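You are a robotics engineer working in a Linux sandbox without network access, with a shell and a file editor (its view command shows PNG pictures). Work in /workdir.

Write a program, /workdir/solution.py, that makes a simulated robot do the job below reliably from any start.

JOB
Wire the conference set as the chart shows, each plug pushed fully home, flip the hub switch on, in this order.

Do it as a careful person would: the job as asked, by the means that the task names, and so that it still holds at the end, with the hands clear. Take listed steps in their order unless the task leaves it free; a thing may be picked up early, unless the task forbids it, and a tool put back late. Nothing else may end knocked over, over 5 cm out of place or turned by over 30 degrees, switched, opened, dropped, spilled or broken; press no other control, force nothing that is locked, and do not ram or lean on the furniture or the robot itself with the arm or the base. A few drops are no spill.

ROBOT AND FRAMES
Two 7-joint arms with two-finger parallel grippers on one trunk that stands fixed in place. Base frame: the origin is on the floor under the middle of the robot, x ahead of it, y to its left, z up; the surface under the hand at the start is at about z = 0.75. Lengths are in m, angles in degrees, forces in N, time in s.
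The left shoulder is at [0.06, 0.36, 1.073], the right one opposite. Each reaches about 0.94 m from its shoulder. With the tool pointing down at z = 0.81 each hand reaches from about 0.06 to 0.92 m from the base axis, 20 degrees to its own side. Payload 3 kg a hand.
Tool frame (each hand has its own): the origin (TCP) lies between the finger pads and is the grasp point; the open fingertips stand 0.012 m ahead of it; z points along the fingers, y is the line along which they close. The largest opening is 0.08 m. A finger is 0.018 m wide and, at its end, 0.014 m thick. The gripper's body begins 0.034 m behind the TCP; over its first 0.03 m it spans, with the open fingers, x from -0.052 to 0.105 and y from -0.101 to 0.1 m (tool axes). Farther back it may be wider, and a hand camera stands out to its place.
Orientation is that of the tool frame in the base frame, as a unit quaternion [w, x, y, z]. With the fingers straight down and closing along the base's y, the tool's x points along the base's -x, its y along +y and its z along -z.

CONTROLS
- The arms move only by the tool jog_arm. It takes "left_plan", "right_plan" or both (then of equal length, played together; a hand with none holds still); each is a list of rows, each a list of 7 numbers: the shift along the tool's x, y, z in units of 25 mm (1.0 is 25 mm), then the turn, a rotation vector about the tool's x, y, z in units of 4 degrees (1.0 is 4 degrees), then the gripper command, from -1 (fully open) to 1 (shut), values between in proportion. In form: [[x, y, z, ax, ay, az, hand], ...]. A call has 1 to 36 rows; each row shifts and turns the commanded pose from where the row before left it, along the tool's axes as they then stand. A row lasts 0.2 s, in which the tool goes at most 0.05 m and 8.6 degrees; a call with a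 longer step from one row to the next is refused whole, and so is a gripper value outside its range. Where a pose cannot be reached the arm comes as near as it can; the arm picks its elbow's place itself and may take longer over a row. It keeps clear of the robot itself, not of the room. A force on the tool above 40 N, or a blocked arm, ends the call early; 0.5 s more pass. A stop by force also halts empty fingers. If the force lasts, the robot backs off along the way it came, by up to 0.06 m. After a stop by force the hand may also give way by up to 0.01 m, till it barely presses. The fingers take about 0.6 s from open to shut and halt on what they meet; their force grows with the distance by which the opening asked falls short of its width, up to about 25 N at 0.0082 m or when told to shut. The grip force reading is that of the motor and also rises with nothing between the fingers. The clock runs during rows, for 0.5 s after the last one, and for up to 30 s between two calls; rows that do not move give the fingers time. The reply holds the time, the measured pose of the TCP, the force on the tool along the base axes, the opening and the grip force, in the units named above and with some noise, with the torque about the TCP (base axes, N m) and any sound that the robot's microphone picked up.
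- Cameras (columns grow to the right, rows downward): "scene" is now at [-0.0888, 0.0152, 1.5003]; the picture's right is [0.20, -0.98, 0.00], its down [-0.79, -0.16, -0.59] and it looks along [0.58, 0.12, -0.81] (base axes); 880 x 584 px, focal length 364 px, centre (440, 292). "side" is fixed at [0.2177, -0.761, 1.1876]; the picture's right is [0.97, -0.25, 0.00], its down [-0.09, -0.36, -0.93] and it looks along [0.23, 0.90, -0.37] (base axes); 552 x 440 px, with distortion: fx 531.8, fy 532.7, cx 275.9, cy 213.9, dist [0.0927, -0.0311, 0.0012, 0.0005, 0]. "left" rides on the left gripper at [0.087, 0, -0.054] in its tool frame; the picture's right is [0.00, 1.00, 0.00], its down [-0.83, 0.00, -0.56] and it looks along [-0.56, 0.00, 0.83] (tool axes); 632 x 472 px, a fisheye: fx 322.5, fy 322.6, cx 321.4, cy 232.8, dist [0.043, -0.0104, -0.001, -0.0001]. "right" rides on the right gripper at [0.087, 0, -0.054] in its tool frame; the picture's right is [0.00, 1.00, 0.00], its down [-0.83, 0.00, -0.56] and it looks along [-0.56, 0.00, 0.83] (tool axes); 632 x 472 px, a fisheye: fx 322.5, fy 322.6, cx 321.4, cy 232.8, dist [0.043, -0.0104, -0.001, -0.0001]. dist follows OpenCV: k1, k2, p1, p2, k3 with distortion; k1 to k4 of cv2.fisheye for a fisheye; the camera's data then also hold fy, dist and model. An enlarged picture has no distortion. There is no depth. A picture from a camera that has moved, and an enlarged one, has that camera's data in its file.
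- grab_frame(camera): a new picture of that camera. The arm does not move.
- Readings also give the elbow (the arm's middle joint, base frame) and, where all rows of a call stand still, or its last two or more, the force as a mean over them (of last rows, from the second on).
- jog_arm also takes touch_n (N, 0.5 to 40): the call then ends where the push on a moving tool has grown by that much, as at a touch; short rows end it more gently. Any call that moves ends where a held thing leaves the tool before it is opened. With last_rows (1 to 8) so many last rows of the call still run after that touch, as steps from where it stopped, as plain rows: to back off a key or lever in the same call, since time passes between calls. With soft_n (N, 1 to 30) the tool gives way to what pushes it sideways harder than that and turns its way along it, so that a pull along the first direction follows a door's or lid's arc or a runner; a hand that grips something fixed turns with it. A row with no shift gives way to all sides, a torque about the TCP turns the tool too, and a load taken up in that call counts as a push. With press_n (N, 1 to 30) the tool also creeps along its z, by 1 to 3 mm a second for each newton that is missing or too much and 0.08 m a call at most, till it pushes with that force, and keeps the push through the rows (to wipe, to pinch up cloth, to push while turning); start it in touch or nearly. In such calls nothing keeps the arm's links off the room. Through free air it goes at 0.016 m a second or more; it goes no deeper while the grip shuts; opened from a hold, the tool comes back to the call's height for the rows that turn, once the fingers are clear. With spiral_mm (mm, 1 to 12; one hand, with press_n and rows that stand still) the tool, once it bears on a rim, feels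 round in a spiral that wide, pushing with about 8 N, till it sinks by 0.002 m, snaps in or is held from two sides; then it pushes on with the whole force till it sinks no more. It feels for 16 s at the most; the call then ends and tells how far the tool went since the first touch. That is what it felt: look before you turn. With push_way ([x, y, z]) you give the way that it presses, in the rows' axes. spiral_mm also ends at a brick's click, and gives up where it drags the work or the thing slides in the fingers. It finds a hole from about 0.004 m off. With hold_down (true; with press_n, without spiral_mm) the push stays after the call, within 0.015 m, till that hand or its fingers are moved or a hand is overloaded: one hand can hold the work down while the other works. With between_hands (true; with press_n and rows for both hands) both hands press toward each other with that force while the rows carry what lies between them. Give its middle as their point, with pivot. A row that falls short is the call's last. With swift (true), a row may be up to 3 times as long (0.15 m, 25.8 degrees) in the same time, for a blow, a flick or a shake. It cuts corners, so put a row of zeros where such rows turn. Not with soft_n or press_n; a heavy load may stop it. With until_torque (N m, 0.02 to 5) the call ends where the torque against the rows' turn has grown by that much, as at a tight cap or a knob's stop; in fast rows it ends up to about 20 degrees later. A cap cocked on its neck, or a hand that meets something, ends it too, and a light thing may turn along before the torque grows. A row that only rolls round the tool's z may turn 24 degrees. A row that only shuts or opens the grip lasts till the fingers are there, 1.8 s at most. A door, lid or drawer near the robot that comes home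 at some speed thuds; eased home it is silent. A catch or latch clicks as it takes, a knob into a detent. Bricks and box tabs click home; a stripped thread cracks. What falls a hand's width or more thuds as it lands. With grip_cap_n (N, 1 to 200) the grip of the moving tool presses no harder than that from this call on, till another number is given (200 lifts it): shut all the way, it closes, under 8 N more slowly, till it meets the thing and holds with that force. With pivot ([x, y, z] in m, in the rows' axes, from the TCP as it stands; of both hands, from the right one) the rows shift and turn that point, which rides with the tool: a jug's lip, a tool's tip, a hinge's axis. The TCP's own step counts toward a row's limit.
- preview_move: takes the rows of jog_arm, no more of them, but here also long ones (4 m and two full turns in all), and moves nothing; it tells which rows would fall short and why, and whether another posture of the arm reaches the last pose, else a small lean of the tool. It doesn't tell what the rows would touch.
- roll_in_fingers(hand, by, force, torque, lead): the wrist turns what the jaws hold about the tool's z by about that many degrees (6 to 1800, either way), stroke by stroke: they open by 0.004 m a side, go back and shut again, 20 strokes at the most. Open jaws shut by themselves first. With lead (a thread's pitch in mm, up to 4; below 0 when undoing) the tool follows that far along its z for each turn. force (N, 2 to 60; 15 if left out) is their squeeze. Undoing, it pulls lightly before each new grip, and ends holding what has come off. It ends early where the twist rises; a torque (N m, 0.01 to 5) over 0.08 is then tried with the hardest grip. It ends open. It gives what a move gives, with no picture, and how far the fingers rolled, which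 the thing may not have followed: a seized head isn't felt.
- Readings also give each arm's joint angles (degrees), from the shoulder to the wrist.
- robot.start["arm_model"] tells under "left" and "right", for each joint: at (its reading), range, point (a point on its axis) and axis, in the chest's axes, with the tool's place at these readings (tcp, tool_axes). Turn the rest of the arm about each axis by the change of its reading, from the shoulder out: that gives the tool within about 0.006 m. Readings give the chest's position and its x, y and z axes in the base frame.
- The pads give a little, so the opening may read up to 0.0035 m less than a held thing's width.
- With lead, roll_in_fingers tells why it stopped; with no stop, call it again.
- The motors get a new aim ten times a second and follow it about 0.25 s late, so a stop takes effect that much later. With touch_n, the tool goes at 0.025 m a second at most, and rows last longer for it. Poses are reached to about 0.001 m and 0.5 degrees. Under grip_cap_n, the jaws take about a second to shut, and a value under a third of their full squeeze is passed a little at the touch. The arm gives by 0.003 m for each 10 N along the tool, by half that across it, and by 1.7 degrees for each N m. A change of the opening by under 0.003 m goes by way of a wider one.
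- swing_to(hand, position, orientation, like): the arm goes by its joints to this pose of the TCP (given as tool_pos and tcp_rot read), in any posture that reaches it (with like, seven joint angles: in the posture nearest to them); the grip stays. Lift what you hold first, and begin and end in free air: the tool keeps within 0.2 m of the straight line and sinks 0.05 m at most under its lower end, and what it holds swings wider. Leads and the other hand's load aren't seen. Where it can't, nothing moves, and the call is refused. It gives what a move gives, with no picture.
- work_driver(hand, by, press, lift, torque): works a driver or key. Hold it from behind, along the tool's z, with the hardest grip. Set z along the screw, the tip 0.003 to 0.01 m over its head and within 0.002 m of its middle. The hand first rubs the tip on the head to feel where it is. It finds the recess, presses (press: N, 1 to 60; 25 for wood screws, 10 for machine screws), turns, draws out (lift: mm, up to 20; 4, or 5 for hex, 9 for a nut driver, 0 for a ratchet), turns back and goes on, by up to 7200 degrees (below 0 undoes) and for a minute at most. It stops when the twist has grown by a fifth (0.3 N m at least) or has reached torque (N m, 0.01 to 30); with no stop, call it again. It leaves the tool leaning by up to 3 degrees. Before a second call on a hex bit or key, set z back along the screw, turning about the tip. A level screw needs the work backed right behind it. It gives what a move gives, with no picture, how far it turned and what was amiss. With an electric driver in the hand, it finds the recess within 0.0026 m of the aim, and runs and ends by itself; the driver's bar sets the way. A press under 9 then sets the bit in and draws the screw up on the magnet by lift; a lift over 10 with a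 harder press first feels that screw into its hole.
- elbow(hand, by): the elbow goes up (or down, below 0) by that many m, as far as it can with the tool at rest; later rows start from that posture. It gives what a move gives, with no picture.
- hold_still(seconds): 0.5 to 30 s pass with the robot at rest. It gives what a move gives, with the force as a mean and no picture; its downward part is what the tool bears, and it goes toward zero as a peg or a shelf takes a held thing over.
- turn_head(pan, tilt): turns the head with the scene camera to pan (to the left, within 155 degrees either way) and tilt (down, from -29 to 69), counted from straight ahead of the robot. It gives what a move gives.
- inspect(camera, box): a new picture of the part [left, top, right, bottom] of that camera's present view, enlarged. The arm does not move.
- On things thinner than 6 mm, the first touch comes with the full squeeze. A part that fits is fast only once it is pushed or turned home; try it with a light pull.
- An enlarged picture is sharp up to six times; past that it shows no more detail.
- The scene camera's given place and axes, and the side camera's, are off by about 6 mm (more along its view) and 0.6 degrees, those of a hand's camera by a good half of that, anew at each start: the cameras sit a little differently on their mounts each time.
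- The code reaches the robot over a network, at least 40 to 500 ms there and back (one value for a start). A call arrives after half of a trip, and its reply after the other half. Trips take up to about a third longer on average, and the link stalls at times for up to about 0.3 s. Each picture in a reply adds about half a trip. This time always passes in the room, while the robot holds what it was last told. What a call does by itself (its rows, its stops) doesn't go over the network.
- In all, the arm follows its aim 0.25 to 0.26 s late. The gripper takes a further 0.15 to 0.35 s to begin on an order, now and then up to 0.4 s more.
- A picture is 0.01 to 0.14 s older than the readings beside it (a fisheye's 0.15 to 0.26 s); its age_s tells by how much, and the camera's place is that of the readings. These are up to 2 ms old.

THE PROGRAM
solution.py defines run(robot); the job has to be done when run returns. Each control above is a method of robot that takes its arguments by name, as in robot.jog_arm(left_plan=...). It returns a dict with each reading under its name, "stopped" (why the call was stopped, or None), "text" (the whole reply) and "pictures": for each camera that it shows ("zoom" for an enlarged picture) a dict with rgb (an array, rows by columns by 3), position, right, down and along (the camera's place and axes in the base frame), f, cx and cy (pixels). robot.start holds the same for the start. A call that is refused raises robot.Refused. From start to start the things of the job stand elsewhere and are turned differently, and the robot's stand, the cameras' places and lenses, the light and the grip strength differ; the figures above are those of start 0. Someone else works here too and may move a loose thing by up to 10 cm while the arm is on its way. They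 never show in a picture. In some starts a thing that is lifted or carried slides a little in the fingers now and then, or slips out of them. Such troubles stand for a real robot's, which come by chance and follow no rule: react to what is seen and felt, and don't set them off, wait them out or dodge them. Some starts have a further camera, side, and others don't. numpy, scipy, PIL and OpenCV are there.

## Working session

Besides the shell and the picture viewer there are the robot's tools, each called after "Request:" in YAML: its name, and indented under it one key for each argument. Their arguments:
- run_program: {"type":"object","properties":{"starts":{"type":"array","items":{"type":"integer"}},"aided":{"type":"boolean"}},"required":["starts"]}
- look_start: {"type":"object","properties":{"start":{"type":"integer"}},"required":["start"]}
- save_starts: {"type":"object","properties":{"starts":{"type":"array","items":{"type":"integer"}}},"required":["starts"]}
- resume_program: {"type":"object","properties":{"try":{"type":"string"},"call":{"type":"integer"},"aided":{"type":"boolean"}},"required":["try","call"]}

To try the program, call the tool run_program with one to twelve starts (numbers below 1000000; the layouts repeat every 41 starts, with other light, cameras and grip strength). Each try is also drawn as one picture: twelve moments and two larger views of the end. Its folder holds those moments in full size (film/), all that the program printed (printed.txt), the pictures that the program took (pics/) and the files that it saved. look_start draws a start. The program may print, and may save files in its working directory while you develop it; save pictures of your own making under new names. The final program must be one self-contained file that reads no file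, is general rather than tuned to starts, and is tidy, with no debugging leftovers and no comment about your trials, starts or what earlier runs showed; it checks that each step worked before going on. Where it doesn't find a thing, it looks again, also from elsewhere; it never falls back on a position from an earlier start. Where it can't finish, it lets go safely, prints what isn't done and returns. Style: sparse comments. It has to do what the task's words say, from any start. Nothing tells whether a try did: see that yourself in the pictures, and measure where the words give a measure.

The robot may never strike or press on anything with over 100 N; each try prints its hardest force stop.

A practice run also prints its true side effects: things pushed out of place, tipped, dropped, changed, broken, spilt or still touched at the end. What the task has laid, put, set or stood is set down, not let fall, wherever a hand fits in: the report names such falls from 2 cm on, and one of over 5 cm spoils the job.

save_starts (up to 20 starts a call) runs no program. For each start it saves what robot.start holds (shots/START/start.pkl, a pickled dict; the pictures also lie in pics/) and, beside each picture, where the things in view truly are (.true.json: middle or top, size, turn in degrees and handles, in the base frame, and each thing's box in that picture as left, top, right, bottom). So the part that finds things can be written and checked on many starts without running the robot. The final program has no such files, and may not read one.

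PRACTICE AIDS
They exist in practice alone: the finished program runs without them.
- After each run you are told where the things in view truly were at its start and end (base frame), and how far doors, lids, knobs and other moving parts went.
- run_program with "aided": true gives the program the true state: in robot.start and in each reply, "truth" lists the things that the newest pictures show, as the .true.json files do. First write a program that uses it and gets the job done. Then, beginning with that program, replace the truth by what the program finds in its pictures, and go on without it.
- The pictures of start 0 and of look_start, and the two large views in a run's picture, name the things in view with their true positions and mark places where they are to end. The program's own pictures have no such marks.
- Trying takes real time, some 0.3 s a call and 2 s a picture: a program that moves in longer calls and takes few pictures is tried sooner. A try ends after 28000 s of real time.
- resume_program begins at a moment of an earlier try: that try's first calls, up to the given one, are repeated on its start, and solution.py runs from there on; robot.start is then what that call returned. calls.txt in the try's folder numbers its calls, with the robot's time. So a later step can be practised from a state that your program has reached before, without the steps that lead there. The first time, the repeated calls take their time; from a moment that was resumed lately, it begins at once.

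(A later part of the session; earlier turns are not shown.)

```bash
cd /workdir && sed -n 1,560p solution.py
```

```text
"""Wires the conference set lead by lead, checks every plug, then switches the hub on."""
from collections import Counter, namedtuple
from copy import copy
from functools import cache
from itertools import product

import cv2
import numpy as np
from scipy import ndimage
from scipy.optimize import least_squares
from scipy.sparse import coo_matrix
from scipy.sparse.csgraph import dijkstra
from scipy.spatial.transform import Rotation

MM = 0.001
TABLE = 0.75
UP = np.array([0.0, 0.0, 1.0])
NO_POINTS = np.empty((0, 3))
SOCKET_HEIGHT = 32 * MM
HUB_PITCH = 38 * MM

# Sizes in mm. The chart gives each lead the sockets of its own colour; slot counts leftward from the hub's middle.
Kind = namedtuple("Kind", "slot width height pin hole")
KINDS = {
    "black": Kind(2, 12, 12, 9, (3.3,)),
    "white": Kind(1, 17, 10, 9, (6.6, 2.9)),
    "red": Kind(0, 12, 12, 14, (2.3,)),
    "blue": Kind(-1, 12, 12, 14, (2.3,)),
    "green": Kind(-2, 16, 13, 13, (6.5, 4.7)),
}
HALF_BODY = 14 * MM
PLUG_RADIUS = 36 * MM
LEAD_LENGTH = 0.51

# A plug (middle of its body), a socket (middle of its mouth) or the power block (middle of its top).
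Sighting = namedtuple("Sighting", "point yaw score tilt", defaults=[0])


def heading(yaw):
    return np.array([np.cos(np.radians(yaw)), np.sin(np.radians(yaw)), 0.0])


def bearing(way):
    return np.degrees(np.arctan2(way[1], way[0]))


def wrap(angle):
    return (angle + 180) % 360 - 180


def frame(yaw, pitch=0.0, roll=0.0):
    """Axes ahead, left and up of a thing; pitch raises its nose."""
    return Rotation.from_euler("ZYX", [yaw, -pitch, roll], degrees=True).as_matrix()


def tool_axes(yaw=0.0, pitch=0.0):
    """Fingers down with the camera behind them; pitch leans the fingers ahead."""
    return frame(yaw, pitch) @ np.diag([-1.0, 1.0, -1.0])


def at_height(point, z):
    return np.array([point[0], point[1], z])


def box_corners(xs, ys, zs):
    return np.array([(x, y, z) for x in xs for y in ys for z in zs], float)


class View:
    """A picture with the place and the axes (right, down, along) of its camera."""

    def __init__(self, picture, position=None, axes=None):
        self.picture = picture
        self.rgb = picture["rgb"].astype(np.float32)
        self.position = np.asarray(picture["position"] if position is None else position, float)
        self.axes = np.column_stack([picture[k] for k in ("right", "down", "along")]) if axes is None else axes
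        self.focal = np.array([picture["f"], picture.get("fy", picture["f"])])
        self.centre = np.array([picture["cx"], picture["cy"]]) - 0.5
        self.clear = np.pad(np.ones(np.array(self.rgb.shape[:2]) - 2, np.float32), 1)

    def project(self, points):
        return self.to_pixels((np.asarray(points) - self.position) @ self.axes)

    def to_pixels(self, local):
        if self.picture.get("model") == "fisheye":
            radius = np.linalg.norm(local[..., :2], axis=-1, keepdims=True) + 1e-12
            angle = np.arctan2(radius, local[..., 2:])
            bent = angle * (1 + sum(k * angle ** (2 * i + 2) for i, k in enumerate(self.picture["dist"])))
            return self.centre + self.focal * local[..., :2] * bent / radius
        return self.centre + self.focal * local[..., :2] / np.maximum(local[..., 2:], 1e-3)

    def at_pixels(self, pixels, image=None):
        grid = np.clip(pixels, -1e4, 1e4).astype(np.float32)
        return cv2.remap(self.rgb if image is None else image, grid[..., 0], grid[..., 1], cv2.INTER_LINEAR,
                         borderMode=cv2.BORDER_REPLICATE)

    def sample(self, points, cell):
        """Colours at a grid of points that lie `cell` apart."""
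        reach = np.linalg.norm(points.reshape(-1, 3).mean(0) - self.position)
        blur = 0.4 * cell * self.focal[0] / reach
        return self.at_pixels(self.project(points), cv2.GaussianBlur(self.rgb, (0, 0), blur) if blur > 0.5 else None)

    def shows(self, points):
        pixels = np.clip(self.project(points), 0, np.array(self.clear.shape[::-1]) - 1).round().astype(int)
        return self.clear[pixels[..., 1], pixels[..., 0]] > 0

    def hide(self, corners):
        outline = cv2.convexHull(np.clip(self.project(corners), -1e4, 1e4).astype(np.int32))
        cv2.fillConvexPoly(self.clear, outline, 0)

    def slide_to(self, point, z):
        """The point at height z that is seen in the same direction."""
        ray = point - self.position
        return self.position + ray * (z - self.position[2]) / ray[..., 2:]


def tones(rgb):
    """Log brightness and two colour axes, which shade leaves nearly alone."""
    total = rgb.sum(-1) + 24
    return np.stack([np.log(total), 2.5 * (rgb[..., 0] - rgb[..., 1]) / total,
                     1.5 * (2 * rgb[..., 2] - rgb[..., 0] - rgb[..., 1]) / total], -1).astype(np.float32)


def strongest(response, offsets):
    """Place and height of the peak in each row."""
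    rows = np.arange(len(response))
    best = np.clip(response.argmax(1), 1, len(offsets) - 2)
    low, mid, high = (response[rows, best + k] for k in (-1, 0, 1))
    shift = np.clip(0.5 * (high - low) / np.maximum(2 * mid - low - high, 1e-6), -1, 1)
    return offsets[best] + shift * (offsets[1] - offsets[0]), mid


def slopes(view, image, pixels, normals, span):
    """Slope of the image along each normal, within span pixels of its point."""
    offsets = np.arange(-span - 1, span + 1.01, 0.5)
    tangents = normals[:, ::-1] * [1, -1]
    lines = pixels[:, None] + offsets[:, None] * normals[:, None]
    values = np.mean([view.at_pixels(lines + k * tangents[:, None], image) for k in (-2, -1, 0, 1, 2)], axis=0)
    return 2 * ndimage.gaussian_filter1d(values, 2.0, axis=1, order=1, mode="nearest"), offsets


def pixel_normals(start, end):
    along = end - start
    return along[:, ::-1] * [1, -1] / (np.linalg.norm(along, axis=1, keepdims=True) + 1e-9)


MOUNT_PLACE = np.array([0.0866, 0.0, -0.0537])
MOUNT_AXES = np.array([[0.0, -0.827, -0.5622], [1.0, 0.0, 0.0], [0.0, -0.5622, 0.827]])
# Edges of a black finger pad, in mm in the tool frame, y from its gripping face.
PAD_EDGES = np.array([
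    [(7, 1.0, 10.6), (7, 8.5, 10.8)],
    [(8.8, 9.12, 7.0), (8.8, 9.06, -4.8)],
    [(7.5, 7.9, -5.7), (-7.8, 7.95, -5.6)],
    [(-8.8, 7.0, -5.6), (-8.8, 0.9, -5.4)],
]) * MM


def fit_mount(picture, opening):
    """Place and axes of a hand camera in its tool frame, from where it sees the finger pads."""
    view = View(picture)
    grey = np.log(view.rgb.mean(2) + 12)
    steps = np.linspace(0, 1, 10)[:, None, None]
    points = (PAD_EDGES[:, 0] + steps * (PAD_EDGES[:, 1] - PAD_EDGES[:, 0])).reshape(-1, 3) + [0, opening / 2, 0]
    along = np.tile(PAD_EDGES[:, 1] - PAD_EDGES[:, 0], (len(steps), 1)) * 0.01
    points, along = np.vstack([points, points * [1, -1, 1]]), np.vstack([along, along * [-1, 1, -1]])

    def mount(x):
        return MOUNT_PLACE + MOUNT_AXES @ x[:3] * 3 * MM, MOUNT_AXES @ Rotation.from_rotvec(x[3:] * 0.004).as_matrix()

    def seen(x, where):
        place, axes = mount(x)
        return view.to_pixels((where - place) @ axes)

    normals = pixel_normals(seen(np.zeros(6), points), seen(np.zeros(6), points + along))
    span = np.arange(-10, 10.1, 0.6) * MM
    shifts = np.stack(np.meshgrid(span, span, np.arange(-18, 18.1, 1.5) * MM), -1).reshape(-1, 3)
    pixels = seen(np.zeros(6), points - (shifts @ MOUNT_AXES.T)[:, None])
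    gap = 0.006 * view.focal[0]
    smooth = cv2.GaussianBlur(grey, (0, 0), gap / 2)
    contrast = view.at_pixels(pixels + gap * normals, smooth) - view.at_pixels(pixels - gap * normals, smooth)
    x = np.r_[shifts[np.tanh(2 * contrast).mean(1).argmax()] / (3 * MM), 0, 0, 0]
    for reach in (8, 4, 3):
        pixels = seen(x, points)
        found = pixels + strongest(*slopes(view, view.rgb.mean(2), pixels, normals, reach))[0][:, None] * normals
        fit = least_squares(lambda v: np.r_[((seen(v, points) - found) * normals).sum(1), 1.5 * v], x, loss="soft_l1")
        x = fit.x
    return mount(x) if np.mean(np.abs(fit.fun[:-6]) < 1.2) > 0.8 else None


PAINTS = {"black": (30, 30, 28), "white": (122, 122, 116), "red": (125, 25, 22), "blue": (25, 52, 125),
          "green": (25, 88, 38)}


def box_distance(a, b, half_a, half_b, radius):
    da, db = np.abs(a) - half_a + radius, np.abs(b) - half_b + radius
    return np.hypot(np.maximum(da, 0), np.maximum(db, 0)) + np.minimum(np.maximum(da, db), 0) - radius


def face_parts(colour, a, b, soft):
    """Shares of plate, rim and hole at a (sideways) and b (upward), in mm from a socket's middle."""
    size = KINDS[colour].hole
    hole = np.hypot(a, b) - size[0] if len(size) == 1 else box_distance(a, b, *size, 0)
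    plate = box_distance(a, b + 1, 13.5, 11.5, 4 if colour == "green" else 2)
    return [0.5 - 0.5 * np.tanh(d / soft) for d in (plate, hole - 0.65, hole)]


def face_template(colour, cell):
    a, b = np.meshgrid(np.arange(-18, 18.01, cell), np.arange(15, -15.01, -cell))
    image = np.full(a.shape + (3,), 100.0)
    for share, rgb in zip(face_parts(colour, a, b, cell), (PAINTS[colour], (95, 95, 95), (25, 24, 22))):
        image += share[..., None] * (np.array(rgb) - image)
    return tones(image)


def scan_sockets(view, colour, point, yaws, half_width, half_height, cell=0.75):
    """Likely sockets of this colour around a point at socket height, best first."""
    template = face_template(colour, cell)
    a, b = np.meshgrid(np.arange(-half_width / MM - 18, half_width / MM + 18, cell),
                       np.arange(half_height / MM + 15, -half_height / MM - 15, -cell))
    rows, columns = (n // 2 for n in template.shape[:2])
    energy = ((template - template.mean((0, 1))) ** 2).sum()
    found = []
    for yaw in yaws:
        grid = point + (a[..., None] * heading(yaw + 90) + b[..., None] * UP) * MM
        image = tones(view.sample(grid, cell * MM))
        gain = cv2.matchTemplate(image, template, cv2.TM_CCOEFF) / energy
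        score = cv2.matchTemplate(image, template, cv2.TM_CCOEFF_NORMED) * np.clip(gain / 0.4, 0, 1)
        for i, j in zip(*np.nonzero((score > 0.45) & (score == ndimage.maximum_filter(score, 15)))):
            if view.shows(grid[i + rows, j + columns]):
                found.append(Sighting(view.slide_to(grid[i + rows, j + columns], point[2]), yaw, float(score[i, j])))
    return distinct(found, 20 * MM)


def distinct(things, gap):
    kept = []
    for thing in sorted(things, key=lambda t: -t.score):
        if all(np.linalg.norm(thing.point[:2] - other.point[:2]) > gap for other in kept):
            kept.append(thing)
    return kept


def fit_socket(view, colour, guess):
    """Refines a socket's place and heading; the score is the share of the picture that the model explains."""
    a, b = np.meshgrid(np.arange(-17, 17.01, 0.4), np.arange(-15.5, 14, 0.4))
    soft = max(0.35, 1.5 * np.linalg.norm(guess.point - view.position) / view.focal[0] / MM)
    point, yaw = guess.point, guess.yaw
    for blur in (1.2, 0.3):
        grid = point + (a[..., None] * heading(yaw + 90) + b[..., None] * UP) * MM
        seen = ndimage.minimum_filter(view.shows(grid), 1 + 2 * int(blur / 0.3))
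        if seen.mean() < 0.3:
            return guess._replace(score=0.0)
        colours = cv2.GaussianBlur(view.sample(grid, 0.4 * MM), (0, 0), blur / 0.4)[seen].astype(float)
        rays, level = grid[seen] - view.position, np.stack([np.ones_like(a), a, b], -1)[seen]

        def explain(x):
            middle, way = point + [x[0] * MM, x[1] * MM, 0], heading(yaw + x[2])
            hits = (view.position - middle + rays * ((middle - view.position) @ way / (rays @ way))[:, None]) / MM
            parts = face_parts(colour, hits @ np.cross(UP, way), hits[:, 2], np.hypot(soft, 1.2 * blur))
            basis = np.column_stack([level, *parts, parts[0] * level[:, 1], parts[0] * level[:, 2]])
            paints = np.linalg.solve(basis.T @ basis + 1e-3 * np.eye(8), basis.T @ colours)
            return (colours - basis @ paints).ravel(), paints[0], paints[0] + paints[3]

        fit = least_squares(lambda x: explain(x)[0], np.zeros(3), method="lm", x_scale=[1, 1, 3], max_nfev=40,
                            ftol=1e-4)
        _, face, plate = explain(fit.x)
        point, yaw = point + [fit.x[0] * MM, fit.x[1] * MM, 0], yaw + fit.x[2]
    plain = colours - level @ np.linalg.lstsq(level, colours, rcond=None)[0]
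    score = 1 - (fit.fun ** 2).sum() / ((plain ** 2).sum() + 1e-6)
    return Sighting(point, yaw, score * (paint_name(100 * np.maximum(plate, 0) / np.maximum(face, 1)) == colour))


def paint_name(rgb):
    return min(PAINTS, key=lambda name: np.linalg.norm((tones(rgb) - tones(np.array(PAINTS[name]))) * [0.5, 1, 1]))


def find_socket(view, colour, guess, reach):
    for rough in scan_sockets(view, colour, guess.point, guess.yaw + np.array([-12, 0, 12]), reach, reach)[:2]:
        socket = fit_socket(view, colour, rough)
        if rough.score > 0.6 and socket.score > 0.8:
            return socket
    return None


BLOCK_SIZE = np.array([88, 76, 56]) * MM


def level_grid(middle, yaw, half_length, half_width, cell):
    """Points of a level patch; rows run along the heading, columns to its left."""
    a, b = np.meshgrid(*(np.arange(-int(h / cell), int(h / cell) + 1) * cell for h in (half_length, half_width)),
                       indexing="ij")
    return middle + a[..., None] * heading(yaw) + b[..., None] * heading(yaw + 90)


def block_template(cell):
    """The power block's top: a light label with a title, the voltage and small print."""
    a, b, _ = np.moveaxis(level_grid(np.zeros(3), 0, 0.040, 0.034, cell), -1, 0) / MM
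    patches = [(0, 0, 30, 27.5, 0.35), (20.5, 0, 2.2, 22, -0.35), (5.5, 12, 4, 11, -0.3), (-15.5, 1.5, 8.5, 21.5, -0.1)]
    return sum(tone * (0.5 - 0.5 * np.tanh(box_distance(a - at_a, b - at_b, half_a, half_b, 0) * MM / cell))
               for at_a, at_b, half_a, half_b, tone in patches).astype(np.float32)


def edges(grey, blur):
    return np.tanh(np.stack([ndimage.gaussian_filter(grey, blur, order=o, mode="nearest") for o in ((1, 0), (0, 1))],
                            -1) * blur * 10)


def find_block(view, middle, reach, yaws):
    """Middle of the power block's top, its heading and how well it matches."""
    best = Sighting(middle, 0.0, -1.0)
    for cell in (2 * MM, 0.5 * MM):
        template, best = edges(block_template(cell), 2 * MM / cell), best._replace(score=-1.0)
        rows, columns = (n // 2 for n in template.shape[:2])
        for yaw in yaws:
            grid = level_grid(middle, yaw, reach + 0.04, reach + 0.034, cell)
            image = edges(tones(view.sample(grid, 3 * MM))[..., 0], 2 * MM / cell)
            gain = cv2.matchTemplate(image, template, cv2.TM_CCOEFF) / (template.var() * template.size)
            score = cv2.matchTemplate(image, template, cv2.TM_CCOEFF_NORMED) * np.clip(gain / 0.4, 0, 1)
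            i, j = np.unravel_index(score.argmax(), score.shape)
            if score[i, j] > best.score:
                best = Sighting(grid[i + rows, j + columns], yaw, float(score[i, j]))
        middle, reach, yaws = best.point, 5 * MM, best.yaw + np.arange(-5, 5.1, 0.5)
    return best


def disc(width, cell):
    return cv2.getStructuringElement(cv2.MORPH_ELLIPSE, (int(width / cell) | 1,) * 2)


def ramp(value, low, high):
    return np.clip((value - low) / (high - low), 0, 1).astype(np.float32)


def lead_shares(view, grid, cell):
    """How much each point of a level grid looks like a part of each lead."""
    rgb = view.sample(grid, cell)
    shown = view.shows(grid)
    table = np.median(rgb[shown if shown.any() else ~shown] + 1, axis=0)
    light, red, blue = np.moveaxis(tones(rgb * 100 / table), -1, 0)
    grey = ramp(np.hypot(red, blue), 0.45, 0.25) * shown
    pale = (light + 1.5 * blue * grey).astype(np.float32)
    thin, wide = disc(7 * MM, cell), disc(30 * MM, cell)
    floor = cv2.morphologyEx(cv2.morphologyEx(pale, cv2.MORPH_CLOSE, thin), cv2.MORPH_OPEN, wide)
    usual = cv2.medianBlur(np.clip((pale - 4) * 80, 0, 255).astype(np.uint8), int(0.06 / cell) | 1) / 80 + 4
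    floor = np.maximum(floor, usual - 0.05)
    ceiling = cv2.morphologyEx(cv2.morphologyEx(light, cv2.MORPH_OPEN, thin), cv2.MORPH_CLOSE, wide)
    fringe = cv2.dilate(ramp(blue, 0.35, 0.6), disc(6 * MM, cell))
    return {"black": ramp(ceiling - light, 0.4, 0.8) * grey,
            "white": ramp(pale - floor, 0.12, 0.4) * grey * (1 - fringe),
            "red": ramp(red, 0.3, 0.8) * shown,
            "blue": ramp(blue, 0.35, 0.8) * shown,
            "green": ramp(-red - np.maximum(blue, 0), 0.25, 0.6) * shown}


@cache
def plug_parts(colour):
    """Corners of a plug's body, its boot and the start of its cable; x is ahead, from the body's middle."""
    half = np.array([HALF_BODY / MM, KINDS[colour].width / 2, KINDS[colour].height / 2]) - 3
    ball = np.delete(box_corners(*[(-1, 0, 1)] * 3), 13, axis=0)
    body = [corner * half + 2.9 * way / np.linalg.norm(way)
            for corner in box_corners(*[(-1, 1)] * 3) for way in ball if min(corner * way) >= 0]
    rings = [[(x, r * np.cos(t), r * np.sin(t)) for t in np.arange(8) * np.pi / 4]
             for x, r in ((-14, 4.15), (-23, 2.75), (-23, 1.9), (-33, 1.9))]
    return [np.array(body) * MM, np.vstack(rings[:2]) * MM, np.vstack(rings[2:]) * MM]


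def raised_by(tilt):
    """How far a tilt lifts the middle of a plug that lies on the table."""
    return (HALF_BODY - 3 * MM) * abs(np.sin(np.radians(tilt))) * UP


def silhouette(view, parts, point, yaw, cell, tilt=0):
    """What a plug covers, in this view, of the level grid around the middle that it has when it lies level."""
    half = int(PLUG_RADIUS / cell)
    image = np.zeros((6 * half + 3,) * 2, np.float32)
    for part in parts:
        corners = point + raised_by(tilt) + part @ frame(yaw, tilt).T
        cells = (view.slide_to(corners, point[2]) - point)[:, 1::-1] / cell + half
        cv2.fillConvexPoly(image, cv2.convexHull(np.round(48 * cells + 16).astype(np.int32)), 1, shift=4)
    return cv2.resize(image, (2 * half + 1,) * 2, interpolation=cv2.INTER_AREA)


def plug_template(view, colour, point, yaw, cell):
    """Weights that reward a plug's outline, as this view sees it, and nothing like it close around."""
    inside = silhouette(view, plug_parts(colour), point, yaw, cell)
    around = cv2.dilate(inside, disc(7 * MM, cell)) - inside
    return inside / inside.sum() - around / around.sum()


def match_plugs(view, colour, grid, cell, share):
    """Plugs of this colour on a level grid, best first."""
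    body = cv2.GaussianBlur(share, (0, 0), 5 * MM / cell)
    peaks = np.argwhere((body > 0.35) & (body == ndimage.maximum_filter(body, int(0.016 / cell))))
    play = int(0.012 / cell)
    margin = int(PLUG_RADIUS / cell) + play
    padded = np.pad(share, margin)
    found = []
    for i, j in sorted(peaks, key=lambda p: -body[tuple(p)])[:12]:
        patch = padded[i:i + 2 * margin + 1, j:j + 2 * margin + 1]

        def match(yaw):
            score = cv2.matchTemplate(patch, plug_template(view, colour, grid[i, j], yaw, cell), cv2.TM_CCORR)
            shift = np.array(np.unravel_index(score.argmax(), score.shape)) - play
            return Sighting(grid[i, j] + np.r_[shift, 0] * cell, wrap(yaw), float(score.max()))

        rough = max(map(match, range(-180, 180, 12)), key=lambda s: s.score)
        found.append(max(map(match, range(rough.yaw - 8, rough.yaw + 9)), key=lambda s: s.score))
    return distinct(found, 18 * MM)


def likeness(rgb, colour):
    """Rises where a picture passes from its surroundings onto a plug of this colour."""
    light, red, blue = np.moveaxis(tones(rgb), -1, 0)
    return {"black": 0.75 * (blue - red) - 0.15 * light, "white": 2 * light, "red": red, "blue": blue,
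            "green": -red}[colour]


def match_outline(view, colour, guess, reach, cell, turns, tilts=(0,), rear=-np.inf, front=np.inf):
    """The plug near a guess whose outline fits best; only the part from `rear` to `front` counts."""
    near = level_grid(np.zeros(3), 0, PLUG_RADIUS, PLUG_RADIUS, cell)
    grid = level_grid(guess.point, 0, reach + PLUG_RADIUS, reach + PLUG_RADIUS, cell)
    image = edges(likeness(view.sample(grid, cell), colour), 1.0) * view.shows(grid)[..., None]
    found = []
    for yaw, tilt in product(guess.yaw + np.array(turns), tilts):
        template = edges(0.1 * silhouette(view, plug_parts(colour)[:2], guess.point, yaw, cell, tilt), 1.0)
        template[(near @ heading(yaw) < rear) | (near @ heading(yaw) > front)] = 0
        score = cv2.matchTemplate(image, template, cv2.TM_CCORR) / np.abs(template).sum()
        i, j = np.unravel_index(score.argmax(), score.shape)
        found.append(Sighting(grid[i + len(near) // 2, j + len(near) // 2], wrap(yaw), score[i, j], tilt))
    return max(found, key=lambda plug: plug.score)


def fit_plug(view, colour, guess):
    """Refines a loose plug's place, heading and tilt by its outline and scores it by its colour."""
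    plug = match_outline(view, colour, guess, 12 * MM, 0.7 * MM, range(-16, 17, 4))
    level, tilted = (match_outline(view, colour, plug, 7 * MM, 0.3 * MM, range(-2, 3), tilts)
                     for tilts in ([0], np.r_[-20:-5:2, 6:21:2]))
    tilt = tilted.tilt if tilted.score > level.score + 0.04 else 0
    # The shaded back of a white plug can't be told from the table.
    rear = -9 * MM if colour == "white" else -np.inf
    plug = match_outline(view, colour, plug, 7 * MM, 0.3 * MM, np.arange(-3, 3.1, 0.5), [tilt], rear)
    share = lead_shares(view, level_grid(plug.point, 0, PLUG_RADIUS, PLUG_RADIUS, MM), MM)[colour]
    return plug._replace(score=float((share * plug_template(view, colour, plug.point, plug.yaw, MM)).sum()))


def fit_seated_plug(view, colour, socket):
    """Middle of the front of a seated plug, seen from above."""
    plug = socket._replace(point=socket.point - HALF_BODY * heading(socket.yaw))
    plug = match_outline(view, colour, plug, 0.035, 0.7 * MM, range(-24, 25, 4))
    # The plug's front runs into its mirror image on the glossy plate.
    plug = match_outline(view, colour, plug, 4 * MM, 0.25 * MM, np.arange(-3, 3.1, 0.5), front=10 * MM)
    return plug._replace(point=plug.point + HALF_BODY * heading(plug.yaw))


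def fit_front(view, near):
    """The nearest point of a device's front, from the dark line where that meets the table."""
    grid = level_grid(near.point - SOCKET_HEIGHT * UP, near.yaw, 8 * MM, 26 * MM, 0.2 * MM)[:, ::2]
    ahead, left = np.linspace(-8, 8, len(grid)), np.linspace(-26, 26, grid.shape[1])
    grey = tones(view.sample(grid, 0.2 * MM))[..., 0].T
    places, depths = strongest(ndimage.gaussian_filter(grey, 2, order=(0, 2), mode="nearest"), ahead)
    tilts, levels = (values.reshape(-1, 1) for values in np.meshgrid(np.arange(-0.12, 0.12, 0.004), ahead))
    lines = (np.abs(places - levels - tilts * left) < 0.25) & (depths > 0.005)
    line = lines[lines.sum(1).argmax()]
    if line.mean() < 0.25:
        return None
    tilt, level = np.polyfit(left[line], places[line], 1)
    return Sighting(near.point + level * MM * heading(near.yaw), near.yaw - np.degrees(tilt), line.mean())


EASY = 0.25


class Linkage:
    """An arm's joints, to foresee how it will move between poses."""

    def __init__(self, model, chest):
        self.chest = np.array(chest)
        self.at, self.range, self.points, self.axes, self.tcp, self.tool = (
            np.array(model[key], float) for key in ("at", "range", "point", "axis", "tcp", "tool_axes"))

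    def pose(self, joints):
        """The tool's place and axes, its Jacobian and a point of each joint."""
        turn, shift, points, axes = np.eye(3), self.chest, [], []
        turns = Rotation.from_rotvec(self.axes * np.radians(joints - self.at)[:, None]).as_matrix()
        for point, axis, own in zip(self.points, self.axes, turns):
            points.append(turn @ point + shift)
            axes.append(turn @ axis)
            turn, shift = turn @ own, shift + turn @ (point - own @ point)
        place = turn @ self.tcp + shift
        return place, turn @ self.tool.T, np.hstack([np.cross(axes, place - points), axes]).T, np.array(points)

    def solve(self, joints, place, axes, rounds):
        for _ in range(rounds):
            now, now_axes, jacobian, _ = self.pose(joints)
            error = np.r_[place - now, Rotation.from_matrix(axes @ now_axes.T).as_rotvec()]
            step = np.degrees(jacobian.T @ np.linalg.solve(jacobian @ jacobian.T + 1e-4 * np.eye(6), error))
            joints = joints + step / max(1, np.abs(step).max() / 15)
        return joints

    def ease(self, joints, path, wall):
        """The least margin, along a path, to singular postures, joint limits and the side wall; 1 is ample."""
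        least = 1.0
        for place, axes in between(path, 0.03):
            joints = self.solve(joints, place, axes, 2)
            now, _, jacobian, points = self.pose(joints)
            least = min(least, np.linalg.svd(jacobian, compute_uv=False)[-1] / 0.1,
                        (joints - self.range[:, 0]).min() / 12, (self.range[:, 1] - joints).min() / 12,
                        (wall - points[3:5, 1] - [0.12, 0.1]).min() / 0.04, 1 - np.linalg.norm(now - place) / 0.01)
            if least < 0:
                break
        return least

    def easiest_posture(self, path, wall):
        """Strain and joint angles of the best posture in which to begin a path."""
        place, axes = path[0]
        outward, yaw = np.sign(self.points[0, 1]) * np.array([bearing(place - self.points[0]), bearing(-axes[:, 0])])
        options = []
        for swivel, twist in product((0, -30, 30, -60, 60), (0, -100, 100)):
            seed = np.array([swivel - outward, 20 + abs(swivel) / 3, -swivel, 130, twist, abs(twist) / 3, 0])
            seed[6] = wrap(yaw - outward - twist + 45) - 45
            joints = self.solve(seed, place, axes, 20)
            ease = self.ease(joints, path, wall)
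            strain = 5 * max(0.7 - ease, 0) + np.abs(joints[[2, 4]]).sum() / 120
            options.append((strain if ease > EASY else np.inf, joints))
        return min(options, key=lambda option: option[0])


def between(path, step):
    """Poses along a path, no more than a step or 7.5 degrees apart; the first is left out."""
    for (start, start_axes), (end, end_axes) in zip(path, path[1:]):
        turn = Rotation.from_matrix(start_axes.T @ end_axes).as_rotvec()
        count = int(max(1, np.ceil(np.linalg.norm(end - start) / step), np.ceil(np.linalg.norm(turn) / 0.13)))
        for share in np.arange(1, count + 1) / count:
            yield start + share * (end - start), start_axes @ Rotation.from_rotvec(share * turn).as_matrix()


ARM_GIVE = 0.15 * MM


class Arm:
    """One arm with its gripper and camera; keeps track of the commanded pose."""

    def __init__(self, robot, side):
        self.robot, self.side = robot, side
        self.sign = 1 if side == "left" else -1
        self.shoulder = np.array([0.06, 0.36 * self.sign, 1.073])
        self.reply = robot.start
        self.aim, self.aim_axes = self.position, self.axes
        self.width = self.opening
        self.mount = MOUNT_PLACE, MOUNT_AXES
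        self.linkage = Linkage(robot.start["arm_model"][side], robot.start["chest position"])
        self.table, self.felt_table = TABLE, False
        self.snapped = False

    @property
    def position(self):
        return np.array(self.reply[self.side + "_tool_pos"])

    @property
    def axes(self):
        return Rotation.from_quat(np.roll(self.reply[self.side + "_tcp_rot"], -1)).as_matrix()
```

```bash
cd /workdir && sed -n 561,1100p solution.py
```

```text
    @property
    def yaw(self):
        return wrap(bearing(self.aim_axes[:, 1]) - 90)

    @property
    def force(self):
        return np.array(self.reply[self.side + "_wrist_force"])

    @property
    def opening(self):
        return self.reply[self.side + "_opening"]

    @property
    def joints(self):
        return np.array(self.reply[self.side + "_joint angles"])

    def follow(self, path, width=None, step=0.04, still=0, **options):
        """Goes through the poses (place, axes); tells whether it got to the end."""
        if width is not None:
            self.width = width
        grip = float(np.clip(1 - self.width / 0.04, -1, 1))
        rows = []
        for place, axes in between([(self.aim, self.aim_axes)] + path, step):
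            turn = Rotation.from_matrix(self.aim_axes.T @ axes).as_rotvec(degrees=True)
            rows.append([*(self.aim_axes.T @ (place - self.aim) / 0.025).tolist(), *(turn / 4).tolist(), grip])
            self.aim, self.aim_axes = place, axes
        rows += [[0, 0, 0, 0, 0, 0, grip]] * still
        for first in range(0, len(rows), 36):
            self.reply = self.robot.jog_arm(**{self.side + "_plan": rows[first:first + 36]}, **options)
            self.snapped |= "snap" in self.reply["text"]
            if self.reply["stopped"]:
                break
        if self.reply["stopped"] or "out of reach" in self.reply["text"]:
            self.aim, self.aim_axes = self.position, self.axes
        return not self.reply["stopped"]

    def swing(self, place, axes, posture, splits=2):
        """Goes to a pose by the joints; a way that is refused is taken in halves."""
        turn = Rotation.from_matrix([self.aim_axes, axes])
        try:
            self.reply = self.robot.swing_to(hand=self.side, position=place.tolist(), like=posture.tolist(),
                                             orientation=np.roll(turn[1].as_quat(), 1).tolist())
        except self.robot.Refused:
            if not splits:
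                return self.go(place, axes)
            return (self.swing((self.aim + place) / 2, turn.mean().as_matrix(), (self.joints + posture) / 2, splits - 1)
                    and self.swing(place, axes, posture, splits - 1))
        self.aim, self.aim_axes = (self.position, self.axes) if self.reply["stopped"] else (place, axes)
        return not self.reply["stopped"]

    def go(self, place, axes=None, **options):
        return self.follow([(np.asarray(place, float), self.aim_axes if axes is None else axes)], **options)

    def shift(self, by, **options):
        return self.go(self.aim + by, **options)

    def press(self, path, force):
        """Follows a path while pushing ahead with a force, then takes the push off."""
        self.follow(path, press_n=force, push_way=(heading(self.yaw) @ self.aim_axes).tolist())
        way = heading(self.yaw)
        self.aim = self.aim + ((self.position - self.aim) @ way + force * ARM_GIVE) * way
        self.shift(-force * ARM_GIVE * way)

    def set_width(self, width):
        self.follow([], width=width, still=1)

    def close_in(self, path, way):
        """Ends a path slowly along a way, so that friction evens out, and notes how far the tool stays aside."""
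        place, axes = path[-1]
        if not self.follow(path[:-1] + [(place - back * MM * way, axes) for back in (9, 6, 4, 2, 0)], step=0.02):
            return False
        error = self.position - place
        self.aim = place + 0.7 * (error - way * (error @ way))
        return True

    def view_of(self, picture):
        axes = View(picture).axes @ MOUNT_AXES.T
        view = View(picture, self.position + axes @ self.mount[0], axes @ self.mount[1])
        inner = self.opening / 2 / MM
        parts = [box_corners((-10, 10), (inner - 1, inner + 15), (-7, 11)),
                 np.vstack([box_corners((-10, 10), (inner + 7, inner + 16), [-6]),
                            box_corners((-11.5, 11.5), (inner + 14, inner + 27), (-21, -36))])]
        for part in parts + [p * [1, -1, 1] for p in parts] + [box_corners((-80, 20), (-100, 100), (-33, -50))]:
            view.hide(self.position + part @ axes.T * MM)
        return view

    def look(self, point=None, radius=None):
        if point is None:
            return self.view_of(self.robot.grab_frame(camera=self.side)["pictures"][self.side])
        whole = View(self.robot.start["pictures"][self.side], self.position + self.axes @ self.mount[0],
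                     self.axes @ self.mount[1])
        half = whole.focal[0] * np.arctan(radius / np.linalg.norm(point - whole.position))
        return self.view_of(zoom(self.robot, self.side, whole, whole.project(point) + [[-half], [half]]))

    def calibrate(self):
        mount = fit_mount(self.look(self.position, self.opening / 2 + 0.022).picture, self.opening)
        self.mount = mount or self.mount
        return mount is not None


def zoom(robot, camera, whole, pixels):
    size = np.array(whole.rgb.shape[1::-1])
    low = np.clip(pixels.min(0), 0, size - 30)
    high = np.clip(pixels.max(0), low + 30, size)
    return robot.inspect(camera=camera, box=[int(v) for v in (*low, *high)])["pictures"]["zoom"]


# Boxes in mm (ahead, left, up) from the table under a socket.
BASE = ((0, 88), (-38, 38), (0, 56))
MICROPHONE = [BASE, ((50, 80), (-6, 6), (56, 140)), ((28, 62), (-12, 12), (140, 197))]
DEVICE_SHAPES = {"black": [BASE], "white": [BASE, ((19, 70), (-37, 37), (66, 122)), ((11, 19), (-14, 14), (80, 108))],
                 "red": MICROPHONE, "blue": MICROPHONE, "green": [((0, 88), (-70, 70), (0, 150))]}
HUB_SHAPE = [((0, 88), (-103, 103), (0, 56)), ((30, 44), (-72, -48), (56, 72))]
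SEATED_PLUG = ((-48, 0), (-9, 9), (25, 39))
SIDE_WALL = 0.517
FRONT_EDGE = 0.252
BENCH_CELL = 1.5 * MM
TRACE_STEP = 5 * MM
ENDS = ("device", "hub")


class Bench:
    """Where the sockets, the loose plugs and the cables are."""

    def __init__(self, robot):
        self.robot = robot
        self.camera_error = np.zeros(6)
        self.whole = self.view = self.grid = self.hub = None
        self.devices, self.loose, self.shares, self.cables, self.lines = {}, {}, {}, {}, {}
        self.empty, self.plugged = {}, set()

    @property
    def middle(self):
        return self.hub.point[1] if self.hub else 0.0

    @property
    def wall(self):
        return self.middle + SIDE_WALL

    @property
    def rear(self):
        """How far ahead the front of a device is when it stands at the rail."""
        return max(socket.point[0] for socket in (self.hub, *self.devices.values()))

    def on_table(self, points):
        return (points[..., 0] > FRONT_EDGE) & (np.abs(points[..., 1] - self.middle) < SIDE_WALL - 0.01)

    def socket(self, colour, end):
        if end == "device":
            return self.devices.get(colour)
        return self.hub._replace(point=self.hub.point + KINDS[colour].slot * HUB_PITCH * heading(self.hub.yaw + 90))

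    def set_socket(self, colour, end, socket):
        if end == "device":
            self.devices[colour] = socket
        else:
            self.hub = socket._replace(point=socket.point - KINDS[colour].slot * HUB_PITCH * heading(socket.yaw + 90))

    def open_ends(self, colour):
        return [end for end in ENDS if (colour, end) not in self.plugged]

    def solids(self, plugs=True):
        """Origin, axes and limits of each box that stands in the hand's way."""
        shapes = [(self.hub, HUB_SHAPE)] + [(socket, DEVICE_SHAPES[colour]) for colour, socket in self.devices.items()]
        shapes += [(self.socket(*port), [SEATED_PLUG]) for port in self.plugged if plugs]
        return [(at_height(socket.point, TABLE), frame(socket.yaw), np.array(box) * MM)
                for socket, boxes in shapes for box in boxes]

    @staticmethod
    def head_view(picture, error):
        view = View(picture)
        view.position = view.position + 8 * MM * error[:3]
        view.axes = Rotation.from_rotvec(0.01 * error[3:]).as_matrix() @ view.axes
        return view

    def look(self):
        if self.whole is None:
            self.robot.turn_head(pan=3, tilt=52)
            self.whole = View(self.robot.grab_frame(camera="scene")["pictures"]["scene"])
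        corners = box_corners((0.29, 0.68), (self.middle - 0.48, self.middle + 0.48), [TABLE])
        self.read(self.head_view(zoom(self.robot, "scene", self.whole, self.whole.project(corners)), self.camera_error))

    def read(self, view):
        self.read_sockets(view)
        if self.hub:
            self.view = view
            self.grid, self.shares, self.loose = self.read_leads(view)
            self.cables = {colour: long_parts(share) for colour, share in self.shares.items()}
            for colour, plugs in self.loose.items():
                if sum(plug.score > 0.62 for plug in plugs) > len(self.open_ends(colour)):
                    came_out = [port for port in self.empty.keys() & self.plugged if port[0] == colour]
                    self.plugged.discard(max(came_out, key=self.empty.get, default=None))
                del plugs[len(self.open_ends(colour)):]
                line = self.lines[colour] = trace_lead(self, colour)
                plugs[:] = map(facing_away, plugs, (line, line[::-1]))

    def cable_at(self, colour, points):
        """How much these points in space are in line with a part of that lead."""
        return on_grid(self.cables[colour], self.grid, self.view.slide_to(points, self.grid[0, 0, 2]))

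    def unwired(self):
        return {colour for colour in KINDS if len(self.open_ends(colour)) == 2}

    def crossing(self, colour):
        """The leads that cross this one."""
        return {other for other, line in self.lines.items()
                if other != colour and (np.linalg.norm(line[:, None] - self.lines[colour], axis=2) < TRACE_STEP).any()}

    def read_sockets(self, view):
        found = {}
        for colour in KINDS:
            rough = [socket for x in (0.585, 0.5) for socket in scan_sockets(
                view, colour, np.array([x, self.middle, TABLE + SOCKET_HEIGHT]), [0], 0.56, 0.07, cell=1.0)]
            fits = [(fit_socket(view, colour, socket), socket.score)
                    for socket in distinct(rough, 0.02)[:3] if socket.score > 0.66]
            found[colour] = [socket for socket, score in fits if socket.score > max(0.82, 1.62 - score)]
        votes = [(colour, socket, socket.point - [0, KINDS[colour].slot * HUB_PITCH, 0])
                 for colour in KINDS for socket in found[colour]]
        rows = [{colour: socket for colour, socket, other in votes if np.linalg.norm(other - middle) < 0.025}
                for _, _, middle in votes if not self.hub or np.linalg.norm(middle - self.hub.point) < 0.105]
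        row = max(rows, key=len, default={})
        if len(row) < (1 if self.hub else 3):
            row = {}
        yaw = np.median([socket.yaw for socket in row.values()] or 0)
        seen = {(colour, "hub"): socket._replace(yaw=yaw) for colour, socket in row.items()}
        for colour in KINDS if row or self.hub else ():
            if others := [socket for socket in found[colour] if socket is not row.get(colour)]:
                seen[colour, "device"] = others[0]
        self.empty = {port: socket.score for port, socket in seen.items()}
        for port, socket in seen.items():
            if port not in self.plugged:
                self.set_socket(*port, socket)

    def read_leads(self, view):
        for origin, axes, box in self.solids():
            view.hide(origin + box_corners(*(box + [-3 * MM, 3 * MM])) @ axes.T)
        grid = level_grid(np.array([0.42, self.middle, TABLE + 6 * MM]), 0, 0.19, 0.52, BENCH_CELL)
        shares = {colour: share * self.on_table(grid) for colour, share in lead_shares(view, grid, BENCH_CELL).items()}
        return grid, shares, {colour: [plug for plug in match_plugs(view, colour, grid, BENCH_CELL, share)[:2]
                                       if plug.score > 0.45] for colour, share in shares.items()}

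    def align(self, hand_views):
        """Corrects the head camera by the plugs that the hand cameras see too."""
        pairs = [(far.point, near.point) for view in hand_views for colour, plugs in self.read_leads(view)[2].items()
                 for near in plugs for far in self.loose[colour] if np.linalg.norm(near.point - far.point) < 0.035]
        if pairs:
            far, near = map(np.array, zip(*pairs))
            picture, pixels = self.view.picture, self.view.project(far)
            self.camera_error = least_squares(
                lambda x: np.r_[(self.head_view(picture, x).project(near) - pixels).ravel() / 3, x], np.zeros(6),
                loss="soft_l1").x
            self.read(self.head_view(picture, self.camera_error))


def long_parts(share):
    """A slightly widened mask of a lead, without specks."""
    labels, _ = ndimage.label(cv2.dilate(share, disc(10 * MM, BENCH_CELL)) > 0.4)
    areas = np.bincount(labels.ravel()) * BENCH_CELL ** 2
    return (labels > 0) & (areas[labels] > 0.0007)


def on_grid(image, grid, points):
    """Values of an image over a level grid at these points."""
    cells = (points - grid[0, 0])[..., :2] / (grid[1, 0, 0] - grid[0, 0, 0])
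    return ndimage.map_coordinates(image.astype(np.float32), np.moveaxis(cells, -1, 0), order=1)


def grid_graph(cost):
    """Joins each cell to its eight neighbours."""
    nodes = np.arange(cost.size).reshape(cost.shape)
    first, second = np.hstack([[a.ravel(), b.ravel()] for a, b in (
        (nodes[1:], nodes[:-1]), (nodes[:, 1:], nodes[:, :-1]),
        (nodes[1:, 1:], nodes[:-1, :-1]), (nodes[1:, :-1], nodes[:-1, 1:]))])
    lengths = np.hypot(*np.subtract(np.divmod(first, cost.shape[1]), np.divmod(second, cost.shape[1])))
    return coo_matrix((lengths * (cost.flat[first] + cost.flat[second]) / 2, (first, second)), (cost.size,) * 2).tocsr()


def shortest_way(graph, start, end):
    before, nodes = dijkstra(graph, False, end, return_predecessors=True)[1], [start]
    while nodes[-1] != end:
        nodes.append(before[nodes[-1]])
    return nodes


def way_round(cost, start, bend, end):
    """Out to the bend of a loop along one strand, and back along the other."""
    out = shortest_way(grid_graph(cost), start, bend)
    used = np.zeros(cost.shape, bool)
    used.flat[out] = True
    return out + shortest_way(grid_graph(cost * (1 + 3 * ndimage.binary_dilation(used, iterations=2))), bend, end)


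def straight_through(line):
    """Where a lead meets itself it runs straight on, so its loop may go round the other way."""
    gaps = np.linalg.norm(line[:, None] - line, axis=2) + np.tri(len(line), k=30)
    meetings = np.argwhere(gaps < gaps.min() + 4 * MM)
    i, j = meetings[len(meetings) // 2]
    before, first, last, after = (line[np.clip(k + far, 0, len(line) - 1)] - line[k]
                                  for k in (i, j) for far in (-14, 14))
    if gaps.min() < 7 * MM and (before - after) @ (first - last) > 0.01 ** 2:
        return np.vstack([line[:i], line[i:j][::-1], line[j:]])
    return line


def trace_lead(bench, colour):
    """Points along a lead, from a loose plug to its other end; none if it isn't seen."""
    points, share = bench.grid[::2, ::2], (bench.shares[colour] * bench.cables[colour])[::2, ::2]
    own = share.ravel() > 0.4
    if own.sum() < 20:
        return NO_POINTS
    unseen = ~(bench.on_table(points) & bench.view.shows(points))
    toll = np.where(unseen, 1, np.where(sum(bench.cables.values())[::2, ::2], 5, 30))
    cost = 2 * BENCH_CELL * (1 + toll * ramp(share, 0.6, 0.1))
    graph, points = grid_graph(cost), points.reshape(-1, 3)

    def farthest(sources, limit):
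        distance = dijkstra(graph, False, sources, min_only=True)
        return np.where(own & (distance < limit), distance, -1).argmax()

    known = [plug.point for plug in bench.loose[colour]]
    known += [bench.view.slide_to(bench.socket(*port).point - [0.05, 0, 0], points[0, 2])
              for port in sorted(bench.plugged) if port[0] == colour]
    ends = [(np.linalg.norm(points - point, axis=1) + ~own).argmin() for point in known]
    while len(ends) < 2:
        ends.insert(0, farthest(ends or [ndimage.uniform_filter(share, 25).argmax()], 1.7 * LEAD_LENGTH))
    nodes = shortest_way(graph, *ends)
    if len(nodes) * 2 * BENCH_CELL < LEAD_LENGTH / 2:
        nodes = way_round(cost, ends[0], farthest(ends, 0.85 * LEAD_LENGTH), ends[1])
        for plug in bench.loose[colour][:len(nodes) > 60]:
            aside = np.abs((points - plug.point) @ heading(plug.yaw + 90))
            nodes = min(nodes, nodes[::-1], key=lambda way: aside[way[:30]].sum())
    line = ndimage.gaussian_filter1d(straight_through(points[nodes]), 2.5, axis=0, mode="nearest")
    run = np.r_[0, np.cumsum(np.linalg.norm(np.diff(line, axis=0), axis=1))]
    return np.column_stack([np.interp(np.arange(0, run[-1], TRACE_STEP), run, axis) for axis in line.T])


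def facing_away(plug, line):
    """A plug points away from its cable."""
    backward = len(line) > 12 and (line[6:12].mean(0) - plug.point) @ heading(plug.yaw) > 0.02
    return plug._replace(yaw=wrap(plug.yaw + 180 * backward))


REACH = 0.78
CRAMPED = 0.335
SNAGGED = 6
CARRY_HEIGHT = TABLE + 0.075
SAFE_HEIGHT = TABLE + 0.23
# The hand leans back from tall devices, and then holds a plug farther behind its front.
HOLDS = {0: 18 * MM, 8: 22 * MM, 14: 24 * MM, 20: 26 * MM, 25: 30 * MM}
NOSE_HOLD = 8 * MM

# place and axes are the tool's, hold is its place from the plug's front; without a socket the plug is only moved.
Grip = namedtuple("Grip", "arm colour socket place axes pitch width hold style posture", defaults=[None])
# Paths that draw a lead out by its cable till it hangs free, and that lay it down again.
Tow = namedtuple("Tow", "arm cable draw lay posture", defaults=[None])


def hand_points(width):
    """Points on the fingers, the gripper's body with its box and its camera, and the wrist, in the tool frame."""
    inner = width / 2 / MM
    turn = np.arange(8) * np.pi / 4
    return MM * np.vstack([
        box_corners((-9, 9), (-inner - 14, inner + 14), (10, -6)),
        box_corners((-11, 11), (-inner - 26, inner + 26), [-21]),
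        *(box_corners((-30 + abs(y) / 13, 0, 30 - abs(y) / 13), [y], (-34, -60, -100))
          for y in np.linspace(-104, 104, 15)),
        box_corners([-52], (-21, 0, 21), (-48, -69, -90)),
        box_corners((70, 105), (-25, 0, 25), (-42, -70)),
        [(48 * np.cos(t), 48 * np.sin(t), z) for t in turn for z in (-125, -170)]])


def gap_to(bench, points, place, near=0.27, plugs=True):
    """How far these points keep from the wall and from the things near a place."""
    gaps = [bench.wall - points[:, 1].max()]
    for origin, box_axes, box in bench.solids(plugs):
        if np.linalg.norm(origin[:2] - place[:2]) < near:
            beyond = np.abs((points - origin) @ box_axes - box.mean(1)) - np.ptp(box, axis=1) / 2
            gaps.append(beyond.max(1).min())
    return min(gaps)


def clearance(bench, place, axes, width, **options):
    return gap_to(bench, place + hand_points(width) @ axes.T, place, **options)


def dangles(bench, plug):
    """A plug that hangs from a socket by its pin seems to lie inside the device."""
    return gap_to(bench, plug.point + [HALF_BODY * heading(plug.yaw)], plug.point, plugs=False) < 0


def stretch(arm, point, yaw, pitch):
    """How far out the wrist is for this pose; infinite where the last joint can't turn so far."""
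    out = point - 0.2 * tool_axes(yaw, pitch)[:, 2] - arm.shoulder
    twist = arm.sign * (yaw - bearing(out))
    return np.hypot(out[0], out[1]) if -190 < twist < 105 and abs(yaw) < 150 else np.inf


def backed_off(bench, place, axes):
    """The place, drawn away from the wall and the devices till the hand has room."""
    place = np.minimum(place, [np.inf, bench.wall - 0.115, np.inf])
    for _ in range(12):
        place[0] -= 5 * MM * (clearance(bench, place, axes, 0.02) < 0.01)
    return place


def lift_path(bench, grip):
    """Up, and round till the plug faces ahead."""
    raised, ahead = at_height(grip.place, CARRY_HEIGHT), tool_axes(0, grip.pitch)
    return [(grip.place + 5 * MM * UP, grip.axes), (raised, grip.axes),
            (backed_off(bench, np.minimum(raised, [0.49, 1, 1]), ahead), ahead)]


def sight_path(bench, grip, socket, side):
    """To where the hand camera sees a socket past the held plug."""
    axes, height = tool_axes(0, grip.pitch), TABLE + (122 + grip.pitch / 2) * MM
    place = backed_off(bench, at_height(socket.point + [-0.064, 0.045 * side, 0], height), axes)
    return [(place - [0.025, 0, 0.022 + grip.pitch / 2 * MM], axes), (place, axes)]


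def near_side(bench, grip, socket):
    """The side of a socket toward the held lead, from where its cable doesn't cross the view."""
    lead = np.vstack([bench.lines[grip.colour], grip.place])
    return 1 if socket.point[1] < min(lead[:, 1].mean(), bench.wall - 0.16) else -1


def entry_path(grip, socket):
    """To where the held plug's pin stands just before a socket."""
    way, axes = heading(socket.yaw), tool_axes(socket.yaw, grip.pitch)
    start = socket.point + frame(socket.yaw) @ grip.hold - (KINDS[grip.colour].pin + 5) * MM * way
    return [(start - 0.014 * way + 0.025 * UP, axes), (start, axes)]


def skewed(grip, nose_up, left):
    """The grip as it is if the plug was tilted about its heel, or off to the side, when it was taken."""
    heel = np.array([-25, 0, -3]) * MM
    hold = heel + frame(0, -nose_up) @ (grip.hold - heel) - [0, left * MM, 0]
    return grip._replace(pitch=grip.pitch - nose_up, hold=hold)


def rocking_path(place, axes, mouth, yaw, lean):
    """Round in a cone about a socket, while following its device as that turns square against the rail."""
    back, path = mouth + BASE[0][1] * MM * heading(yaw), []
    for share in np.linspace(0, 1, 19)[1:]:
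        angle, size = 3 * np.pi * share, lean * min(1, 6 * share, 6 - 6 * share)
        square, rock = frame(-yaw * min(1, 1.5 * share)), frame(size * np.cos(angle), -size * np.sin(angle))
        path.append((back + square @ (mouth - back + rock @ (place - mouth)), square @ rock @ axes))
    return path


def exit_path(place, axes):
    """From a seated plug up and back, away from the devices."""
    back = heading(bearing(axes[:, 0]))
    return [(place + up * UP + far * back, axes)
            for up, far in ((0.03, 0.008), (0.06, 0.03), (SAFE_HEIGHT - place[2], 0.045))]


def from_above(path):
    """A path with the way down to it and the way up from it."""
    first, last = ((at_height(place, SAFE_HEIGHT), axes) for place, axes in (path[0], path[-1]))
    return [first, *path, last]


def route(bench, grip):
    """The poses that a grip commits the arm to."""
    path = [(grip.place, grip.axes)] + lift_path(bench, grip)
    if grip.socket:
        path += sight_path(bench, grip, grip.socket, near_side(bench, grip, grip.socket))
        path += entry_path(grip, grip.socket)
        path += exit_path(path[-1][0] + 0.015 * heading(grip.socket.yaw), path[-1][1])
    return from_above(path)


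def seated_strands(bench, colour):
    """Points on the seated plugs, and on the half of this lead that rises to one."""
    line = bench.lines[colour]
    line = line[len(line) // 2:] if len(bench.open_ends(colour)) == 1 else line[:0]
    line = bench.view.slide_to(line, TABLE + np.interp(bench.rear - line[:, :1], [0.05, 0.15], [30, 6]) * MM)
    sockets, along = [bench.socket(*port) for port in bench.plugged], np.arange(0, 55, 2) * MM
    return np.vstack([line] + [socket.point - np.outer(along, heading(socket.yaw)) for socket in sockets])


def find_strands(bench, view, colour, plug, drift):
    """Points near a plug where both views allow a strand that the fingers must not catch."""
    grid = level_grid(plug.point, 0, 0.09, 0.09, MM)
    shares = lead_shares(view, grid, MM)
    axes, kind = frame(plug.yaw), KINDS[colour]
    local = level_grid(np.array([-0.01, 0, 0]), 0, 0.04, 0.04, 2 * MM).reshape(-1, 3)

    def seen(other, height):
        points = at_height(plug.point, TABLE + height * MM) + local @ axes.T
        share = on_grid(shares[other], grid, view.slide_to(points, plug.point[2]))
        return (share > 0.5) & (bench.cable_at(other, points - drift) > 0.5), points

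    own = np.abs(local[:, 1]) < (kind.width / 2 + 8) * MM
    top = (np.abs(local[:, 1]) < (kind.width / 2 - 1) * MM) & (np.abs(local[:, 0]) < HALF_BODY)
    strands = [seated_strands(bench, colour)]
    for other in KINDS:
        if other == colour:
            here, points = seen(other, 3)
            strands.append(points[here & ~own])
            continue
        highest = 32 if len(bench.open_ends(other)) < 2 else 14 if (seen(other, kind.height)[0] & top).sum() > 3 else 2
        for height in range(2, highest + 1, 6):
            here, points = seen(other, height)
            room = bench.hub.point[0] - points[:, 0]
            strands.append(points[here & (height <= np.interp(room, [0.1, 0.2], [32, 14]))
                                  & (height >= np.interp(room, [0.05, 0.11], [20, 0]) * (highest > 14))])
    return np.vstack(strands)


def find_bodies(bench, plug, drift):
    """Points in the other loose plugs near a plug."""
    body = box_corners(*(np.arange(-half, half + 1, 2) * MM for half in (18, 6, 4)))
    others = [other for plugs in bench.loose.values() for other in plugs
              if 0.012 < np.linalg.norm(other.point + drift - plug.point) < 0.13]
    return np.vstack([NO_POINTS] + [other.point + drift + body @ frame(other.yaw).T for other in others])


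def rests_on_strand(plug, strands):
    along, aside, up = ((strands - plug.point) @ frame(plug.yaw)).T / MM
    aside = aside[(np.abs(along) < 24) & (np.abs(aside) < 20) & (up < 16)]
    return min((aside > 5).sum(), (aside < -5).sum()) > 3


def snagging(grip, strands, bodies):
    """Cost of the strands and plugs that the fingers would straddle or come down on."""
    def within(points, margin):
        along, aside = np.abs((points[points[:, 2] > grip.place[2] - 13.5 * MM] - grip.place) @ grip.axes[:, :2]).T / MM
        return (ramp(along, 13, 9) * ramp(aside - grip.width / 2 / MM, margin + 3, margin)).sum()

    return (12 * np.tanh(within(strands, 0) / 4) + (3 + grip.pitch / 5) * np.tanh(within(strands, 13.5) / 60)
            + within(bodies, 13.5) / 3)


def seating_cost(bench, arm, colour, end, pitch):
    """How badly the hand, leaning so, fits in once the plug is home and has pushed the device back to the rail."""
    socket, pushed = bench.socket(colour, end), copy(bench)
    socket, pushed.devices = socket._replace(point=np.r_[bench.rear, socket.point[1:]]), dict(bench.devices)
    pushed.set_socket(colour, end, socket)
```

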